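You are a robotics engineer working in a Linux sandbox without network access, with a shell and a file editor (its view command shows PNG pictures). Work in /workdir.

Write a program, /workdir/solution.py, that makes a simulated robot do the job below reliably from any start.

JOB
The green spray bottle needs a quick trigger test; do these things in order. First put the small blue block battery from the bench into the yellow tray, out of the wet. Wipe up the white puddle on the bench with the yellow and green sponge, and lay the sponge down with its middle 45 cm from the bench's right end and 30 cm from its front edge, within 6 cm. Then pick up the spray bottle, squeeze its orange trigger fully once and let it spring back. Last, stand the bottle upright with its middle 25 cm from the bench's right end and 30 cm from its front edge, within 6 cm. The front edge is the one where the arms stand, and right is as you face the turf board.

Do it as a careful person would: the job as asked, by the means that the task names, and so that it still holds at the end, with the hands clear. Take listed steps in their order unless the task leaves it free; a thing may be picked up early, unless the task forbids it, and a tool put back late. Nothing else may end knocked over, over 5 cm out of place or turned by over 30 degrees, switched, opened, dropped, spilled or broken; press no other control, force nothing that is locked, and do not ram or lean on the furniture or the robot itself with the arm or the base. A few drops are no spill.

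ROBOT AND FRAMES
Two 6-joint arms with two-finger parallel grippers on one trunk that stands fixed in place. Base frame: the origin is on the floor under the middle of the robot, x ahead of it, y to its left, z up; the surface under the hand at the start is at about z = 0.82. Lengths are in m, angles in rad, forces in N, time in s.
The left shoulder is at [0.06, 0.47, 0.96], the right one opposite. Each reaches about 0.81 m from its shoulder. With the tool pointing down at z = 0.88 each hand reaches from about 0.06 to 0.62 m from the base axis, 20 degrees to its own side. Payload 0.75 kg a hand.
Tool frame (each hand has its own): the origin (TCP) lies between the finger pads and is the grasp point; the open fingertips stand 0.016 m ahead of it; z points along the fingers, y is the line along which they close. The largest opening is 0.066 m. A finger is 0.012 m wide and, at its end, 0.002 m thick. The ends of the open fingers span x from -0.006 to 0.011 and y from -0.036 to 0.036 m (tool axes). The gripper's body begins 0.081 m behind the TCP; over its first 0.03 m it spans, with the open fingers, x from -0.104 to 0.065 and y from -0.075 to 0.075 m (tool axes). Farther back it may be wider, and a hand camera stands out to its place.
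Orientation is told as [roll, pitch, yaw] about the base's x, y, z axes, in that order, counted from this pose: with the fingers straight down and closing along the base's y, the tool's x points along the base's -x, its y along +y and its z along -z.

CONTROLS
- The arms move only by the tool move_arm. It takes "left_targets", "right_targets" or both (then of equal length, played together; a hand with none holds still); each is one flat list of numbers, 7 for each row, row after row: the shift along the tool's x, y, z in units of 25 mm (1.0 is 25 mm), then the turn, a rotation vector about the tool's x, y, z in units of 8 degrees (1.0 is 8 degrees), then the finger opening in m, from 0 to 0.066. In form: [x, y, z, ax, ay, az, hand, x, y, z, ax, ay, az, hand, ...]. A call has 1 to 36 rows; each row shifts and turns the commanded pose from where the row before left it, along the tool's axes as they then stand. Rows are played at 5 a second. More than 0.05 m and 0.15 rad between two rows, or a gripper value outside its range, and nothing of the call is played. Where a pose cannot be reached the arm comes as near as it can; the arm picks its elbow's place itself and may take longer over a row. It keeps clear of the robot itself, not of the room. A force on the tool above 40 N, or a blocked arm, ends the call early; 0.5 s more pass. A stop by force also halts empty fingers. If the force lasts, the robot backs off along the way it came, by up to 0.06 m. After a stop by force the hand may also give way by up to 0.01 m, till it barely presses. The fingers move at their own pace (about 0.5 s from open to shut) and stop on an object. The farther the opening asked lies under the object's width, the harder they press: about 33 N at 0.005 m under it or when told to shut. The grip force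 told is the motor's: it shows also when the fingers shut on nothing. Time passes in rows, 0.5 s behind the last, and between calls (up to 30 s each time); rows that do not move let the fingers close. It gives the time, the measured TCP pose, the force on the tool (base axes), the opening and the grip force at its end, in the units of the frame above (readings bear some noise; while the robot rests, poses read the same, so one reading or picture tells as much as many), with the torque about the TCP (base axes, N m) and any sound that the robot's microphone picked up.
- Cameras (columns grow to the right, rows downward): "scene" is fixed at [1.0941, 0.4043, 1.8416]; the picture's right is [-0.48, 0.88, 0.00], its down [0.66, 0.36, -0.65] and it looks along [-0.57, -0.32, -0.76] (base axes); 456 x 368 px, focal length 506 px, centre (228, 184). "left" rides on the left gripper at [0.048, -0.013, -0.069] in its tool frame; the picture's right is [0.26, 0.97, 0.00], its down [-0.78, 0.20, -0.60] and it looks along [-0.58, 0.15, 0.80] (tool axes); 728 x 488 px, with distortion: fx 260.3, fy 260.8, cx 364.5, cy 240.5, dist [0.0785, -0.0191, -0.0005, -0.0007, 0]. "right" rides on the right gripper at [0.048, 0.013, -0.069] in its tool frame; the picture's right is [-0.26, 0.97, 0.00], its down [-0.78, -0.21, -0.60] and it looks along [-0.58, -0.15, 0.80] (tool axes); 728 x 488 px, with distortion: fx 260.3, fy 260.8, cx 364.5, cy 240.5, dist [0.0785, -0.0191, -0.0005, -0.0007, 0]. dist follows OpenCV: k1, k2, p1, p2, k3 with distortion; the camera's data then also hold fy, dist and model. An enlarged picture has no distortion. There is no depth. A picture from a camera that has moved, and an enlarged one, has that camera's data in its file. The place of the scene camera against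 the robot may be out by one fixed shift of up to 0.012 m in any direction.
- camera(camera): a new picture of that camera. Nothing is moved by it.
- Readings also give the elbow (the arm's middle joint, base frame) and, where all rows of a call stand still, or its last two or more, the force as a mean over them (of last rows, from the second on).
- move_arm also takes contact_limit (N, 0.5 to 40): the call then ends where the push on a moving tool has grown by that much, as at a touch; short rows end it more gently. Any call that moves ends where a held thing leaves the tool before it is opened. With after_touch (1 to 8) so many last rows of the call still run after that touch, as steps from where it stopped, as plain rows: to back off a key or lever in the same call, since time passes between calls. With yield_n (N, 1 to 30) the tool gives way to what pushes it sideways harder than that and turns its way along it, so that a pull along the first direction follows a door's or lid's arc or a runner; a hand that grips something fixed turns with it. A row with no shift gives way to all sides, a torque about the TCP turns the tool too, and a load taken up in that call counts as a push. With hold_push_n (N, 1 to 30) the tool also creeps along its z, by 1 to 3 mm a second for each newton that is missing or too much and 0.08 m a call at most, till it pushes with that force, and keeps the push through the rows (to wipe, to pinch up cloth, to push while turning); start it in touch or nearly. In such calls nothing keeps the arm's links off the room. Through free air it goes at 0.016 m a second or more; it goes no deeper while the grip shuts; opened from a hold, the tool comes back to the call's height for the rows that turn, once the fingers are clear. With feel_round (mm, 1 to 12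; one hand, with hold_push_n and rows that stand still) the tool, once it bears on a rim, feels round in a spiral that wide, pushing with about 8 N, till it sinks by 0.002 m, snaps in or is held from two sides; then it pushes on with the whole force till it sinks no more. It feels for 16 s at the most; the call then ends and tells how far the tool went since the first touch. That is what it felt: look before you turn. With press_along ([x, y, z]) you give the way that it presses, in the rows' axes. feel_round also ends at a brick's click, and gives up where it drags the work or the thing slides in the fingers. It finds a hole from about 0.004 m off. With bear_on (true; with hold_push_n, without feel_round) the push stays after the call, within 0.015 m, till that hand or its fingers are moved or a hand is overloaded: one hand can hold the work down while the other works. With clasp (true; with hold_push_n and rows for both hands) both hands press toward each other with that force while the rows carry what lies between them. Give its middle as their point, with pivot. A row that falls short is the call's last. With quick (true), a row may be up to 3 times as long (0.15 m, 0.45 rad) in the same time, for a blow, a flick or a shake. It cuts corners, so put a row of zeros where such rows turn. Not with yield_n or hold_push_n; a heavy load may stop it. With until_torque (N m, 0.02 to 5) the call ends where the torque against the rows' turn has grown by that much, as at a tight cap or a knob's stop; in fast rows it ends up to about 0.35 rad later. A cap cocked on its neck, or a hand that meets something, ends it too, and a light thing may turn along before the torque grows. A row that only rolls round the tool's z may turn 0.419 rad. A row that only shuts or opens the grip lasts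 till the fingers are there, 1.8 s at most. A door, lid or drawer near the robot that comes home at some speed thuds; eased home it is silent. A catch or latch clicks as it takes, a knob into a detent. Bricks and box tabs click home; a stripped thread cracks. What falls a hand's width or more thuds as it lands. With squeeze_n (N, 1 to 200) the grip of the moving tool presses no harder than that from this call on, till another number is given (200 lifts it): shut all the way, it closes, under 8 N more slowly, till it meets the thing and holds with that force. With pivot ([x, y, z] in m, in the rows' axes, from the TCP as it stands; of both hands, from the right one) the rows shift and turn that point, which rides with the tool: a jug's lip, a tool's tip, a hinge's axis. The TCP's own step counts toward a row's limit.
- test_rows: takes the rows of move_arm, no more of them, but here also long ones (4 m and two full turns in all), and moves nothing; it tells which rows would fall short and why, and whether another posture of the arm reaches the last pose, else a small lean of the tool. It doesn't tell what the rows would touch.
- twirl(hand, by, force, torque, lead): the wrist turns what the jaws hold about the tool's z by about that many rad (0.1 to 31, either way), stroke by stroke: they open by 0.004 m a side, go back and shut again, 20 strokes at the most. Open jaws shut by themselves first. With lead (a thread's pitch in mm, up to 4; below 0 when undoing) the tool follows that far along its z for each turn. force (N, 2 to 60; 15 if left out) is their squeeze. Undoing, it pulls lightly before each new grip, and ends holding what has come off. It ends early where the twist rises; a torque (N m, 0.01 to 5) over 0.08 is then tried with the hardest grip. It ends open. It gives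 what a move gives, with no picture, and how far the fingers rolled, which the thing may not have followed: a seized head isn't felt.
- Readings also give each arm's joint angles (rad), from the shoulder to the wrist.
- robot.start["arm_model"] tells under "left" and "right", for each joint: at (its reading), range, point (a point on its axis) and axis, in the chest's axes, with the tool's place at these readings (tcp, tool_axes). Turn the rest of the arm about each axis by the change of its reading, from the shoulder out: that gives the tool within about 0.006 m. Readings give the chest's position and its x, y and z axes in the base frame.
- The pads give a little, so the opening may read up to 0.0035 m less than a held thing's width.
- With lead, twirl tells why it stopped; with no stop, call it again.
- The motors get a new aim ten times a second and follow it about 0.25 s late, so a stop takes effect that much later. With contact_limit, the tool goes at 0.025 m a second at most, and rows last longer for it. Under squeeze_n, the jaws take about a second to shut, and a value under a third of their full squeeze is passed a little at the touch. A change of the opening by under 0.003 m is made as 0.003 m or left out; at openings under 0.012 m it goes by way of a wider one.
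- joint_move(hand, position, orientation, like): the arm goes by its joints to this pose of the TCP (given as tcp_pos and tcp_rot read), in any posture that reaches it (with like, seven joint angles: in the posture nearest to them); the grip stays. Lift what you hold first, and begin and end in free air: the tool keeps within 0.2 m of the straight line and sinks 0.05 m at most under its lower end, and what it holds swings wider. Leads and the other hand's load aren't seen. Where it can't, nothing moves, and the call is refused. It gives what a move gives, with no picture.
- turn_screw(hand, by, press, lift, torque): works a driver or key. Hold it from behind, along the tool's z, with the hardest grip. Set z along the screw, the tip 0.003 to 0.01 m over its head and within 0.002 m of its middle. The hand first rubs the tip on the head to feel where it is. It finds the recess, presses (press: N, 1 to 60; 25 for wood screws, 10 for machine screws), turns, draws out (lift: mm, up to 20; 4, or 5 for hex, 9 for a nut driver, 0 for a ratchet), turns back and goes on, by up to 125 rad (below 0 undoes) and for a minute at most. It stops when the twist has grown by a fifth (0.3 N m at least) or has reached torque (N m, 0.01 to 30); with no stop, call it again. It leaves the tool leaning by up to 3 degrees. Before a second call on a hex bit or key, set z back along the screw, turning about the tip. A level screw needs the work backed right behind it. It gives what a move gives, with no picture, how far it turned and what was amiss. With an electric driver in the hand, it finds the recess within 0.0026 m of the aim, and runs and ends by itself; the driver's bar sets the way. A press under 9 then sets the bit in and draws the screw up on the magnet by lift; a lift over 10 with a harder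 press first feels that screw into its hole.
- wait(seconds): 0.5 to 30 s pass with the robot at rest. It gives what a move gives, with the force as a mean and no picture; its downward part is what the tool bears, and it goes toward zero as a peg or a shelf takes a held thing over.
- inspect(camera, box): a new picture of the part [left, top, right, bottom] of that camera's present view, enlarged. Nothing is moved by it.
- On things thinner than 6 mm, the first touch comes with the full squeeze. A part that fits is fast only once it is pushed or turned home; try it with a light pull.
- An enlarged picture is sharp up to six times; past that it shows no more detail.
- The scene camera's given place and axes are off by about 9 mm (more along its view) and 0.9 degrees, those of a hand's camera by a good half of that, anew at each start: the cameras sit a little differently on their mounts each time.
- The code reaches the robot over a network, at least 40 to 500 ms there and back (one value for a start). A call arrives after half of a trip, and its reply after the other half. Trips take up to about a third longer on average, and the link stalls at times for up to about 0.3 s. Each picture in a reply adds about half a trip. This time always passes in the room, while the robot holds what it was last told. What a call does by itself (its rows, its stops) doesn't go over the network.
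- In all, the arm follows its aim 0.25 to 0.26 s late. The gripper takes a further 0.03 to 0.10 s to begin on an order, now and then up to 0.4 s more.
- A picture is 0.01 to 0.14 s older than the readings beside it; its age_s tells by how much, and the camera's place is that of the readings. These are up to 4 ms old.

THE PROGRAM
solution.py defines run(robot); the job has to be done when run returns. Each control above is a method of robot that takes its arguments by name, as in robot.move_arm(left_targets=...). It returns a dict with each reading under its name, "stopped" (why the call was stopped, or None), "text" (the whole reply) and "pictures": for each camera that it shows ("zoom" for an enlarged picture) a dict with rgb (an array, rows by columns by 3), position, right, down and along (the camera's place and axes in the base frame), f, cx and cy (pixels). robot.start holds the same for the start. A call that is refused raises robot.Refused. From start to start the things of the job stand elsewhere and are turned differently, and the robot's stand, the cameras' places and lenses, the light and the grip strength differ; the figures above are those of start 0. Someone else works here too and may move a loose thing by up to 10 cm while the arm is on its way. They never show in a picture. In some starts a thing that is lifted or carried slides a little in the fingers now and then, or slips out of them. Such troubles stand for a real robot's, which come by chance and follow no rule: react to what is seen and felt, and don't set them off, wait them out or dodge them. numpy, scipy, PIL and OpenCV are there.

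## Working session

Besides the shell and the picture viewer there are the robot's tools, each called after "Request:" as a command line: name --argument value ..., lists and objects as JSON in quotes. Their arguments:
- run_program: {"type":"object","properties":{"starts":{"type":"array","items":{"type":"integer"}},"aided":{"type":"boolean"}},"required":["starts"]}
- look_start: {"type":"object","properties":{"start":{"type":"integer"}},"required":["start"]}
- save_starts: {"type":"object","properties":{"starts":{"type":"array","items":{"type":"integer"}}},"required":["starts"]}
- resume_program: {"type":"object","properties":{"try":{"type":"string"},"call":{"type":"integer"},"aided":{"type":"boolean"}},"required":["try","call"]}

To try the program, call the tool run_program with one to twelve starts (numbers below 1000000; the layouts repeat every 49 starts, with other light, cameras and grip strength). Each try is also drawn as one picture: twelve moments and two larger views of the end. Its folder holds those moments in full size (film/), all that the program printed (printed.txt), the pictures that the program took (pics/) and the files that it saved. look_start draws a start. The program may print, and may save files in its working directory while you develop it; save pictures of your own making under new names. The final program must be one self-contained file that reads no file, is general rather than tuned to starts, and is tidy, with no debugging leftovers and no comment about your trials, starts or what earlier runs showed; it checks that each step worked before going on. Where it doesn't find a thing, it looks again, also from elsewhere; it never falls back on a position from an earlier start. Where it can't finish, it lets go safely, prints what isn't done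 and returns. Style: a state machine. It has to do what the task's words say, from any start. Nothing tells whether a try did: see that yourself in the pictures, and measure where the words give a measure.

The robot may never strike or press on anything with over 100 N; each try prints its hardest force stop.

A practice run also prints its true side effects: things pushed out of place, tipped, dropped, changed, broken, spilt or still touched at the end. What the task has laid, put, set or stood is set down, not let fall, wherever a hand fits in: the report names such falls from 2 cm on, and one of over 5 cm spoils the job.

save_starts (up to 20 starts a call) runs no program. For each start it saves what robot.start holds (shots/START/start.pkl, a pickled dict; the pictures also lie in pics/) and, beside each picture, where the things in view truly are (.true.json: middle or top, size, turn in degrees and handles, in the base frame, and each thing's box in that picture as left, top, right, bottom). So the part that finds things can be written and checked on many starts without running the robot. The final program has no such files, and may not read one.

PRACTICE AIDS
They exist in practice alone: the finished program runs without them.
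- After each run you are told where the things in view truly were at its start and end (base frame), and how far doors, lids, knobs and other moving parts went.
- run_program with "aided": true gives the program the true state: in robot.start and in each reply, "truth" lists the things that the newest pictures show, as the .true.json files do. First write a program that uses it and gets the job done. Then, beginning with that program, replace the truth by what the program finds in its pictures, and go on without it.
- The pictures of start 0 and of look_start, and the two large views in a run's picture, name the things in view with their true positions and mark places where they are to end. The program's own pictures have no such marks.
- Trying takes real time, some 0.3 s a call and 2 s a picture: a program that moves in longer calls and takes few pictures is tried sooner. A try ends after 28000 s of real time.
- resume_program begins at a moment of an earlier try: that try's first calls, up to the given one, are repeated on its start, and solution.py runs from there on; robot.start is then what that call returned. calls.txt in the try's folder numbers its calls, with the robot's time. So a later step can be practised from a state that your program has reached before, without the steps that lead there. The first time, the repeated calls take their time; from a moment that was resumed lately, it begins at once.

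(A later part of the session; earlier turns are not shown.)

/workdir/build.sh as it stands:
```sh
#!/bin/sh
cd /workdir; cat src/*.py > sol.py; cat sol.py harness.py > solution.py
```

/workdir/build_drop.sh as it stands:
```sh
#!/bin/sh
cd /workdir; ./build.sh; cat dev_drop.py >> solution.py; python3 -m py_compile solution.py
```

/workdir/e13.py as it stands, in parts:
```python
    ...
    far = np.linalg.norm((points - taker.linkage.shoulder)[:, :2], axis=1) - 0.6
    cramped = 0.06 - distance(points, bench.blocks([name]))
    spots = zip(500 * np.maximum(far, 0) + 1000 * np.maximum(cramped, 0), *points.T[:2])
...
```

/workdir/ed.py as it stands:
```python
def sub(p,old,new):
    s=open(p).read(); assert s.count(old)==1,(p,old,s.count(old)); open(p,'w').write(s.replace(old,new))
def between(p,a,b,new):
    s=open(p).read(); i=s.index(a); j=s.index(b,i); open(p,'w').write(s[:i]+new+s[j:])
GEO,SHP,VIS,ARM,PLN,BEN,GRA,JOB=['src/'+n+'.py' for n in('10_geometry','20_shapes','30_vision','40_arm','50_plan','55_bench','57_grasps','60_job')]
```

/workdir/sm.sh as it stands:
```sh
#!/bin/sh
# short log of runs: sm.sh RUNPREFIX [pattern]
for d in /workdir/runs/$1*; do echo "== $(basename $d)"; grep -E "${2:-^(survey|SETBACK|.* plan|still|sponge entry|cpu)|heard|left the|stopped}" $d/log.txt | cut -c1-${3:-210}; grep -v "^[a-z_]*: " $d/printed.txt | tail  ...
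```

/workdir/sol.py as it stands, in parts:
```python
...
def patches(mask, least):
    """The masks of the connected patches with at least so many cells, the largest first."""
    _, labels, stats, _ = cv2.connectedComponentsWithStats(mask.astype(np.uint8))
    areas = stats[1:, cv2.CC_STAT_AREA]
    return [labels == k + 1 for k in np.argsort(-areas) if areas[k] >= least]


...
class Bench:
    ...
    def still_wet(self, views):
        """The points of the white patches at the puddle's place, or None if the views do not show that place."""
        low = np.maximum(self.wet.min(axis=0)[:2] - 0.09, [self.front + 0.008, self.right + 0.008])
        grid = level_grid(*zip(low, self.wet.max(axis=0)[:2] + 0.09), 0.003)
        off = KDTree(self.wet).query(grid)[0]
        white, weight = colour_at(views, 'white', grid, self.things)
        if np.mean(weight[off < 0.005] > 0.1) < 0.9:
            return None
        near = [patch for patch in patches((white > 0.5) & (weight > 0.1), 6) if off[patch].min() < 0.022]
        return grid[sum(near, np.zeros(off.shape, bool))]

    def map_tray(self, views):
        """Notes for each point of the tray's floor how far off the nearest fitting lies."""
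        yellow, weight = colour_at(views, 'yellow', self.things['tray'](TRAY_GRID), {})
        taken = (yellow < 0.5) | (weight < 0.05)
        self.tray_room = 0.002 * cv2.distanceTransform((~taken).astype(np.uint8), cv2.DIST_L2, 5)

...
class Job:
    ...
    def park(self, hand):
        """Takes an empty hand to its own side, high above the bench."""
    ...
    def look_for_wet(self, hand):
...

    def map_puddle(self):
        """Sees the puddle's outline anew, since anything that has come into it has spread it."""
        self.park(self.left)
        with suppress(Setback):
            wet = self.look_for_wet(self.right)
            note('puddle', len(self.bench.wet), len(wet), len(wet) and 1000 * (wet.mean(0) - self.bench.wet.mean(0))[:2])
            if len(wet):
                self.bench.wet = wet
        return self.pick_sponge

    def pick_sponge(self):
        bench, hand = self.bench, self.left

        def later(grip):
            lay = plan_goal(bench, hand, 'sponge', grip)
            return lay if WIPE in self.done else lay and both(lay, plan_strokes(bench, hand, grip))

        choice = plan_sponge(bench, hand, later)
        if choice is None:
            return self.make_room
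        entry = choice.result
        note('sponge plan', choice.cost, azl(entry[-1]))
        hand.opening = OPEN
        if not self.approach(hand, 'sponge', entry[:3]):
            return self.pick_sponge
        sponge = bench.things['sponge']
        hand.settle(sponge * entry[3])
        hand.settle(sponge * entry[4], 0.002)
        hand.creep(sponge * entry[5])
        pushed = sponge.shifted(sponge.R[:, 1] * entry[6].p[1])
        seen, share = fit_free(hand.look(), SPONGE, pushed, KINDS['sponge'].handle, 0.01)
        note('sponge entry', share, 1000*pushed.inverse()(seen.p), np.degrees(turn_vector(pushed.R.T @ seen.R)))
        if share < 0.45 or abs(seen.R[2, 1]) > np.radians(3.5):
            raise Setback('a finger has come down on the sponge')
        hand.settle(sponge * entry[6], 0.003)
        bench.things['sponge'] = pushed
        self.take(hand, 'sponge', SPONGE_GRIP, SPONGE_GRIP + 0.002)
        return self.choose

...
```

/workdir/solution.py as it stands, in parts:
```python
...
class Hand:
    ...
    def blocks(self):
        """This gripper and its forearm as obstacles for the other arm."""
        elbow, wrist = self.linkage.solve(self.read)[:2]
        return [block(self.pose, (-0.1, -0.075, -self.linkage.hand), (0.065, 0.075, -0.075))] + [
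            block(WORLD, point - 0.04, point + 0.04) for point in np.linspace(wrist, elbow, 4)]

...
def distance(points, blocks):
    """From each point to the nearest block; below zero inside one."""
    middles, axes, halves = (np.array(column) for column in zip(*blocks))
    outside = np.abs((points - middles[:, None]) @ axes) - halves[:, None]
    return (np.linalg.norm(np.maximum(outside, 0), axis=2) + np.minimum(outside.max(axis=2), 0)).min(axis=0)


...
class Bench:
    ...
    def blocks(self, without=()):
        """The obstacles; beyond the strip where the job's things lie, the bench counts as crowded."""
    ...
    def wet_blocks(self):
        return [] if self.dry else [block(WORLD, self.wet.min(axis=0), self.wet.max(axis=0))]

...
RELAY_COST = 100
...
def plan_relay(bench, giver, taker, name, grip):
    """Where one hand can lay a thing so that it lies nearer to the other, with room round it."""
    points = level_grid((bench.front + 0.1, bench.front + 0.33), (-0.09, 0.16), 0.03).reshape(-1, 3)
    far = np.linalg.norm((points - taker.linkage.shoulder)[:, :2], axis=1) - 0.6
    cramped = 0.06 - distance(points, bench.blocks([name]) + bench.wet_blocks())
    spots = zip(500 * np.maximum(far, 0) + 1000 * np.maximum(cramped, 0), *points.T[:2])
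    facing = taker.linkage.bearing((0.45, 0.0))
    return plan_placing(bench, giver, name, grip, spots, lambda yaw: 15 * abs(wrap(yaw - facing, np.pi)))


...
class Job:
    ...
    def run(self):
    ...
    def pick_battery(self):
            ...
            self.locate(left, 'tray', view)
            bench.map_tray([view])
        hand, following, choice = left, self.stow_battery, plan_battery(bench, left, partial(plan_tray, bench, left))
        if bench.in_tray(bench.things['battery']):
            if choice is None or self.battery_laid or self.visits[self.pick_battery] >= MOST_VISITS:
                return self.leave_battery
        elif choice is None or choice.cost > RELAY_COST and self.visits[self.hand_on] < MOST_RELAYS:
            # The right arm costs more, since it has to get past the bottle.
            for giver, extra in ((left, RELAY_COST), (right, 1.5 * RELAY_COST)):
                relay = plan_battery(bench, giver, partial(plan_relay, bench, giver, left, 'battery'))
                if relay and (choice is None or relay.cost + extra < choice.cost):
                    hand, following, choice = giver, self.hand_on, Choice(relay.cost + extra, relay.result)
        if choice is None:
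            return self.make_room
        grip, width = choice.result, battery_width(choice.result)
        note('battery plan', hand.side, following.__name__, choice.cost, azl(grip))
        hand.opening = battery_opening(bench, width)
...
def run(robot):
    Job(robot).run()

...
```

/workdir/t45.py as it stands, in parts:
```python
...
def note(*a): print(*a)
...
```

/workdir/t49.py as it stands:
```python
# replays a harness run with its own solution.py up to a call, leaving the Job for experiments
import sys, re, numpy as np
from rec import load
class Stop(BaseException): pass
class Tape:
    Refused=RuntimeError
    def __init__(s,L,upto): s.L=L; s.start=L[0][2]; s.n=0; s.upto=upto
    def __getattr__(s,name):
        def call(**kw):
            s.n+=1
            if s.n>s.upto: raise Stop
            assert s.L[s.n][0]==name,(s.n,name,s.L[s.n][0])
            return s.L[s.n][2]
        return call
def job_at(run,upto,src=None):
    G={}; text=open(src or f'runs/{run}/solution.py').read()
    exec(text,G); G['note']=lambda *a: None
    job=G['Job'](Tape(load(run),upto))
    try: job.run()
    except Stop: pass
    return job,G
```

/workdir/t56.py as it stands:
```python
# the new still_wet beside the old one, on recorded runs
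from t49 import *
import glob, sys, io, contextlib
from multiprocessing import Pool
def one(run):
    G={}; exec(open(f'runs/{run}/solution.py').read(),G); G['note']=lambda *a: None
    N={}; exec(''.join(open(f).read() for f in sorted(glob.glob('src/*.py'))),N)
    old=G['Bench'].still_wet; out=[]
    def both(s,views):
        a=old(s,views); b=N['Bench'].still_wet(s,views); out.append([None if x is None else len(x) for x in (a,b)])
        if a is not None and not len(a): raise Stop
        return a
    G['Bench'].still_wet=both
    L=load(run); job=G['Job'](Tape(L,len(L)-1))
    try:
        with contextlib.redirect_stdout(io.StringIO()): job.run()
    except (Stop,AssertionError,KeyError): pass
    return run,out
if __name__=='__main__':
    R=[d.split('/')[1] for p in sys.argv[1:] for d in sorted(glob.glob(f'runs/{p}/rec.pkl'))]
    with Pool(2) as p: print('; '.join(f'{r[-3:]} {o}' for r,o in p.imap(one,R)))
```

Request:
resume_program --try "043_start287" --call 46

```text
start 287: the program ran to its end; ended at 378 s after 178 calls; force stops 0; side effects: none; picture: runs/044_start287/film.png
truly, at the start (base frame, m): block battery middle [0.537, -0.038, 0.828], turned -6.0 degrees; samples tray middle [0.485, 0.157, 0.84], turned 106.0 degrees; sponge middle [0.321, 0.133, 0.836]; bench top top [0.565, 0.32, 0.82], turned -90.0 degrees; small spray bottle trigger middle [0.392, -0.209, 1.0], turned to -0.0 degrees (shut 0.0, open 20.0); small spray bottle middle [0.394, -0.178, 0.932], turned 87.0 degrees; barbed joiner middle [0.462, 0.12, 0.831], turned 114.0 degrees; barbed end stop middle [0.446, 0.187, 0.831], turned 96.0 degrees; barbed elbow middle [0.517, 0.127, 0.831], turned 105.0 degrees; barbed tee middle [0.5, 0.19,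 0.831], turned 106.0 degrees; pipe offcut middle [0.346, 0.4, 0.828], turned -90.0 degrees; catch cup middle [0.661, 0.09, 0.868], turned -90.0 degrees; sprinkler cap with the green nozzle middle [0.676, -0.015, 0.911], turned -90.0 degrees; sprinkler cap with the brown nozzle middle [0.671, -0.085, 0.946], turned -90.0 degrees; sprinkler riser with the green nozzle middle [0.676, -0.015, 0.882], slid to -0.0 (shut 0.0, open 0.045); sprinkler riser with the brown nozzle middle [0.671, -0.085, 0.9], slid to -0.0 (shut 0.0, open 0.08)
truly, at the end (base frame, m): block battery middle [0.487, 0.15, 0.831], turned 32.0 degrees; samples tray middle [0.483, 0.154, 0.84], turned 106.0 degrees; sponge middle [0.484, -0.012, 0.836]; bench top top [0.565, 0.32, 0.82], turned -90.0 degrees; small spray bottle trigger middle [0.461, -0.218, 1.0], turned to -0.0 degrees (shut 0.0, open 20.0); small spray bottle middle [0.488, -0.202, 0.932], turned 30.0 degrees; barbed end stop middle [0.446, 0.184, 0.831], turned 96.0 degrees; barbed tee middle [0.5, 0.188, 0.831], turned 105.0 degrees; barbed joiner middle [0.462, 0.117, 0.831], turned 114.0 degrees
truly, parts that move: small spray bottle trigger turns from 0 (shut) to 20 (open) degrees: -0 at the start, -0 to 20 on the way, -0 at the end; sprinkler riser with the green nozzle slides from 0 (shut) to 45 (open) mm: -0 at the start, -0 to -0 on the way, -0 at the end; sprinkler riser with the brown nozzle slides from 0 (shut) to 80 (open) mm: -0 at the start, -0 to -0 on the way, -0 at the end; station one bleed lever turns from 0 (shut) to 90 (open) degrees: 0 at the start, 0 to 0 on the way, 0 at the end; station one diaphragm stem slides from 0 (shut) to 6 (open) mm: -0 at the start, -0 to -0 on the way, -0 at the end; drip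 line bleed lever turns from 0 (shut) to 90 (open) degrees: 0 at the start, 0 to 0 on the way, 0 at the end; blue tap lever turns from 0 (shut) to 90 (open) degrees: 0 at the start, 0 to 0 on the way, 0 at the end; drip line diaphragm stem slides from 0 (shut) to 6 (open) mm: -0 at the start, -0 to -0 on the way, -0 at the end
```

```bash
cd /workdir && ./sm.sh 044 '^(survey|tumbled|.* plan|SETBACK|puddle|still|laid|in hand battery|locate battery)' 200; python3 - <<'E'
from ed import *
import subprocess
subprocess.run('./build.sh')
# a practice variant that plans the relay as in the failed try, so that the same thing happens
sub('solution.py','(right, 1.5 * RELAY_COST)','(right, RELAY_COST)')
sub('solution.py','distance(points, bench.blocks([name]) + bench.wet_blocks())','distance(points, bench.blocks([name]))')
E
```

```text
== 044_start287
survey {'tray': [0.491, 0.155, 105.234], 'sponge': [0.325, 0.132, 37.643], 'bottle': [0.397, -0.174, -93.484]} [33.7, 22.2, 20.0, 0.6, 0.6] 0.194 -0.454 (1453, [0.305, -0.064]) [[0.0047, 3.0, -1.4, -3
tumbled [ 0.322 -0.041  0.827] [ 0.323 -0.04   0.83 ] [-0.025  0.417  0.908] 0.068
battery plan left stow_battery 49.4 az-0 ln20
locate battery [ 0.325 -0.027] moved [ 1.2 12.9] 6.2 score 2.6 err [ 2.3 -1.2  9.8] [ 2.3 -3.9 -1.5]
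locate battery [ 0.328 -0.029] moved [ 3.6 -2.2] -6.4 score 4.9 err [ 2.3 -1.2 11.9] [ 2.6 -4.1 -1.5]
in hand battery 0.395 [-1.4  6.9 -6. ] [ 0.601  0.721 -0.449]
tray plan 3.0 [-0.012 -0.005  0.034] az-165 ln21
in hand battery 0.381 [-1.5  7.1 -5. ] [-0.2  1.2  0.5]
puddle 1453 1592 [4.  0.7]
sponge plan 48.5 az-0 ln30
wipe plan 18.6 -40.0 [[0.381, 0.022], [0.268, -0.113], [0.313, -0.103], [0.346, -0.094], [0.362, -0.059], [0.346, -0.02], [0.305, -0.02], [0.278, -0.037], [0.256, -0.068], [0.268, -0.113], [0.346, -0.
still wet 0
bottle plan 79.0 az180 ln10
survey {'tray': [0.49, 0.15, 104.766], 'sponge': [0.487, -0.017, 130.917], 'bottle': [0.496, -0.203, -150.92]} [28.5, 34.7, 31.6, 0.0, 0.0] 0.194 -0.454 (1592, [0.309, -0.064]) [[0.0032, 3.2, -1.4, -3
```

View /workdir/runs/044_start287/film.png

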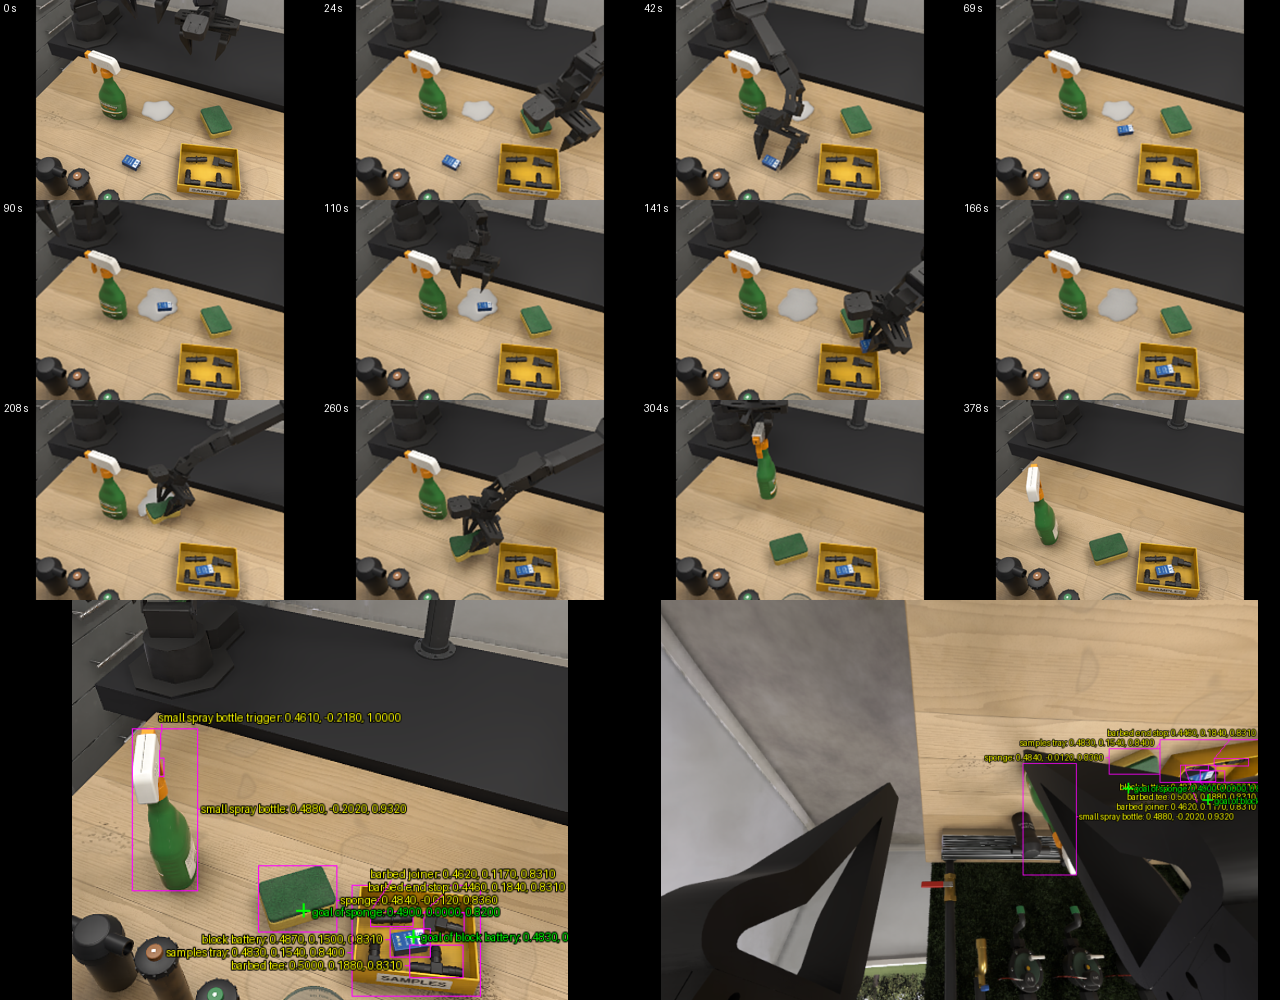

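Request:
run_program --starts '[287]'

```text
start 287: the program ran to its end; ended at 303 s after 180 calls; force stops 0; side effects: none; picture: runs/045_start287/film.png
truly, at the start (base frame, m): block battery middle [0.537, -0.038, 0.828], turned -6.0 degrees; samples tray middle [0.485, 0.157, 0.84], turned 106.0 degrees; sponge middle [0.321, 0.133, 0.836]; bench top top [0.565, 0.32, 0.82], turned -90.0 degrees; small spray bottle trigger middle [0.392, -0.209, 1.0], turned to -0.0 degrees (shut 0.0, open 20.0); small spray bottle middle [0.394, -0.178, 0.932], turned 87.0 degrees; barbed joiner middle [0.462, 0.12, 0.831], turned 114.0 degrees; barbed end stop middle [0.446, 0.187, 0.831], turned 96.0 degrees; barbed elbow middle [0.517, 0.127, 0.831], turned 105.0 degrees; barbed tee middle [0.5, 0.19, 0.831], turned 106.0 degrees; pipe offcut middle [0.346, 0.4, 0.828], turned -90.0 degrees; catch cup middle [0.661, 0.09, 0.868], turned -90.0 degrees; sprinkler cap with the green nozzle middle [0.676, -0.015, 0.911], turned -90.0 degrees; sprinkler cap with the brown nozzle middle [0.671, -0.085, 0.946], turned -90.0 degrees; sprinkler riser with the green nozzle middle [0.676, -0.015, 0.882], slid to -0.0 (shut 0.0, open 0.045); sprinkler riser with the brown nozzle middle [0.671, -0.085, 0.9], slid to -0.0 (shut 0.0, open 0.08)
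truly, at the end (base frame, m): block battery middle [0.49, 0.153, 0.831], turned 15.0 degrees; samples tray middle [0.485, 0.157, 0.84], turned 105.0 degrees; sponge middle [0.485, -0.01, 0.836]; bench top top [0.565, 0.32, 0.82], turned -90.0 degrees; small spray bottle trigger middle [0.461, -0.221, 1.0], turned to -0.0 degrees (shut 0.0, open 20.0); small spray bottle middle [0.487, -0.206, 0.932], turned 30.0 degrees; barbed end stop middle [0.446, 0.187, 0.831], turned 95.0 degrees; barbed tee middle [0.5, 0.19, 0.831], turned 105.0 degrees; barbed joiner middle [0.462, 0.119, 0.831], turned 113.0 degrees
truly, parts that move: small spray bottle trigger turns from 0 (shut) to 20 (open) degrees: -0 at the start, -0 to 20 on the way, -0 at the end; sprinkler riser with the green nozzle slides from 0 (shut) to 45 (open) mm: -0 at the start, -0 to -0 on the way, -0 at the end; sprinkler riser with the brown nozzle slides from 0 (shut) to 80 (open) mm: -0 at the start, -0 to -0 on the way, -0 at the end; station one bleed lever turns from 0 (shut) to 90 (open) degrees: 0 at the start, 0 to 0 on the way, 0 at the end; station one diaphragm stem slides from 0 (shut) to 6 (open) mm: -0 at the start, -0 to -0 on the way, -0 at the end; drip line bleed lever turns from 0 (shut) to 90 (open) degrees: 0 at the start, 0 to 0 on the way, 0 at the end; blue tap lever turns from 0 (shut) to 90 (open) degrees: 0 at the start, 0 to 0 on the way, 0 at the end; drip line diaphragm stem slides from 0 (shut) to 6 (open) mm: -0 at the start, -0 to -0 on the way, -0 at the end
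```

```bash
cd /workdir && ./sm.sh 045 '^(survey|tumbled|.* plan|SETBACK|puddle|still|laid|in hand battery|locate battery)' 200
```

```text
== 045_start287
survey {'battery': [0.543, -0.042, 85.917], 'tray': [0.49, 0.155, 105.218], 'sponge': [0.325, 0.133, 37.673], 'bottle': [0.397, -0.174, -93.51]} [9.0, 33.7, 22.2, 20.8, 0.6, 0.6] 0.194 -0.454 (755, [0
battery plan right hand_on 197.5 az-90 ln50
locate battery [ 0.547 -0.051] moved [ 4.2 -9.2] -3.8 score 8.1 err [-2.7  1.1  0.3] [ 3.6 -1.2 -3.4]
locate battery [ 0.546 -0.047] moved [-1.   3.9] -0.062 score 8.8 err [-2.7  1.1 -0.2] [ 3.5 -2.1 -3.4]
in hand battery 0.86 [ 1.3 -3.1 -1.7] [-1.1  2.1 -0. ]
in hand battery 0.989 [ 0.074  0.097 -0.082] [ 0.289 -0.207  0.104]
locate battery [ 0.423 -0.001] moved [ 9.5 -1.2] 2.6 score 7.6 err [-2.7  1.1  1.5] [ 4.3 -2.6 -3.4]
battery plan left stow_battery 20.6 az180 ln15
locate battery [0.409 0.01 ] moved [-14.6  11.3] -0.384 score 9.8 err [ 2.6 -1.1  2.8] [ 2.6 -3.7 -1.7]
locate battery [0.41  0.007] moved [ 1.2 -3.5] 1.6 score 10.1 err [ 2.6 -1.1  2.2] [ 1.1 -4.  -1.7]
in hand battery 0.786 [-0.071 -0.113 -0.431] [ 0.779  0.085 -0.086]
tray plan 13.3 [-0.009 -0.003  0.026] az-180 ln15
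in hand battery 0.885 [0.1 0.1 1.3] [-0.  -1.1  0.4]
puddle 755 755 [9.2 1.3]
sponge plan 36.6 az-0 ln30
wipe plan 7.5 -60.0 [[0.422, -0.005], [0.315, -0.067], [0.334, -0.082], [0.355, -0.073], [0.365, -0.057], [0.374, -0.033], [0.348, -0.028], [0.328, -0.027], [0.314, -0.044], [0.315, -0.067], [0.374, -
still wet 0
bottle plan 79.0 az180 ln10
survey {'tray': [0.492, 0.154, 104.525], 'sponge': [0.488, -0.015, 131.461], 'bottle': [0.495, -0.207, -150.596]} [28.9, 35.5, 31.4, 1.2, 1.2] 0.194 -0.454 (755, [0.342, -0.051]) [[0.0033, 3.3, -1.4, 
```

```bash
cd /workdir && python3 - <<'E'
from ed import *
between(JOB,'''    def map_puddle(self):''','''    def pick_sponge(self):''','''    def map_puddle(self):
        """Looks at the puddle anew, since anything that has come into it has spread it."""
        self.park(self.left)
        with suppress(Setback):
            self.bench.add_wet(self.look_for_wet(self.right))
            note('puddle', len(self.bench.wet))
        return self.pick_sponge

''')
sub(BEN,'''    def map_tray(self, views):''','''    def add_wet(self, points):
        self.wet = np.vstack([self.wet, points[KDTree(self.wet).query(points)[0] > 0.015]])

    def map_tray(self, views):''')
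sub(BEN,'''        near = [patch for patch in patches((white > 0.5) & (weight > 0.1), 6) if off[patch].min() < 0.022]
        return grid[sum(near, np.zeros(off.shape, bool))]
''','''        found = [patch for patch in patches((white > 0.5) & (weight > 0.1), 6)
                 if off[patch].min() < (0.022 if patch.sum() < 60 else 0.05)]
        note('patches', [(int(p.sum()), round(float(off[p].min()), 3)) for p in patches((white > 0.5) & (weight > 0.1), 6)])
        return grid[sum(found, np.zeros(off.shape, bool))]
''')
sub('t56.py',"    old=G['Bench'].still_wet; out=[]","    old=G['Bench'].still_wet; out=[]; N['note']=lambda *a: a[1] and out.append(a[1])")
E
python3 -c "
from scipy.spatial import KDTree; import numpy as np
p=np.zeros((0,3)); print(p[KDTree(np.ones((4,3))).query(p)[0]>.01].shape)"; ls -d runs/03[0-4]*/rec.pkl | wc -l; time python3 t56.py '040_*' '042_*' '043_*' '03[23]_*'
```

```text
(0, 3)
21multiprocessing.pool.RemoteTraceback: 
"""
Traceback (most recent call last):
  File "/workdir/t56.py", line 14, in one
    L=load(run); job=G['Job'](Tape(L,len(L)-1))
                     ~~~~~~~~^^^^^^^^^^^^^^^^^^
  File "<string>", line 1516, in __init__
  File "<string>", line 796, in __init__
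KeyError: 'left'
"""

The above exception was the direct cause of the following exception:

Traceback (most recent call last):
  File "/workdir/t56.py", line 21, in <module>
    with Pool(2) as p: print('; '.join(f'{r[-3:]} {o}' for r,o in p.imap(one,R)))
                             ~~~~~~~~~^^^^^^^^^^^^^^^^^^^^^^^^^^^^^^^^^^^^^^^^^^
  File "/workdir/t56.py", line 21, in <genexpr>
    with Pool(2) as p: print('; '.join(f'{r[-3:]} {o}' for r,o in p.imap(one,R)))
                                                                  ~~~~~~^^^^^^^
KeyError: 'left'

real	3m41.272s
user	7m10.913s
sys	0m1.271s
```

```bash
cd /workdir && ls && cat final.sh build.sh && wc -l src/*.py && cat t56.py
```

```text
__pycache__
body.py
body_bottle.py
body_far.py
body_sponge.py
body_x.py
build.sh
build_drop.sh
build_topple.sh
dev.py
dev_drop.py
dev_resume.py
dev_topple.py
e1.py
e10.py
e11.py
e12.py
e13.py
e14.py
e15.py
e16.py
e17.py
e18.py
e19.py
e2.py
e3.py
e4.py
e5.py
e6.py
e7.py
e8.py
e9.py
ed.py
final.sh
harness.py
lagdata.npy
lagseq.pkl
lib0.py
lint.py
m2.py
mont.py
off.py
old
pics
pics.py
pm.py
pq.py
puddles.pkl
rec.py
replay.py
runs
shots
sm.sh
sol.py
solution.py
src
start0
t1.py
t10.py
t11.py
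t12.py
t13.py
t14.py
t15.py
t16.py
t17.py
t18.py
t19.py
t2.py
t20.py
t21.py
t22.py
t23.py
t24.py
t25.py
t26.py
t27.py
t28.py
t29.py
t3.py
t30.py
t31.py
t32.py
t33.py
t34.py
t35.py
t36.py
t37.py
t38.py
t39.py
t4.py
t40.py
t41.py
t42.py
t43.py
t44.py
t45.py
t46.py
t47.py
t48.py
t49.py
t5.py
t50.py
t51.py
t52.py
t53.py
t54.py
t55.py
t56.py
t6.py
t7.py
t8.py
t9.py
tab.py
v
#!/bin/sh
# the deliverable: sources without the note lines and without the harness
cd /workdir; cat src/*.py | grep -v "^ *note(" > solution.py
python3 -m py_compile solution.py; awk 'length>120{print FILENAME": "FNR": "length}' solution.py; grep -n "note(\|azl" solution.py; wc -l solution.py
#!/bin/sh
cd /workdir; cat src/*.py > sol.py; cat sol.py harness.py > solution.py
   153 src/10_geometry.py
    82 src/20_shapes.py
   490 src/30_vision.py
   251 src/40_arm.py
   129 src/50_plan.py
   127 src/55_bench.py
   313 src/57_grasps.py
   603 src/60_job.py
  2148 total
# the new still_wet beside the old one, on recorded runs
from t49 import *
import glob, sys, io, contextlib
from multiprocessing import Pool
def one(run):
    G={}; exec(open(f'runs/{run}/solution.py').read(),G); G['note']=lambda *a: None
    N={}; exec(''.join(open(f).read() for f in sorted(glob.glob('src/*.py'))),N)
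    old=G['Bench'].still_wet; out=[]; N['note']=lambda *a: a[1] and out.append(a[1])
    def both(s,views):
        a=old(s,views); b=N['Bench'].still_wet(s,views); out.append([None if x is None else len(x) for x in (a,b)])
        if a is not None and not len(a): raise Stop
        return a
    G['Bench'].still_wet=both
    L=load(run); job=G['Job'](Tape(L,len(L)-1))
    try:
        with contextlib.redirect_stdout(io.StringIO()): job.run()
    except (Stop,AssertionError,KeyError): pass
    return run,out
if __name__=='__main__':
    R=[d.split('/')[1] for p in sys.argv[1:] for d in sorted(glob.glob(f'runs/{p}/rec.pkl'))]
    with Pool(2) as p: print('; '.join(f'{r[-3:]} {o}' for r,o in p.imap(one,R)))
```

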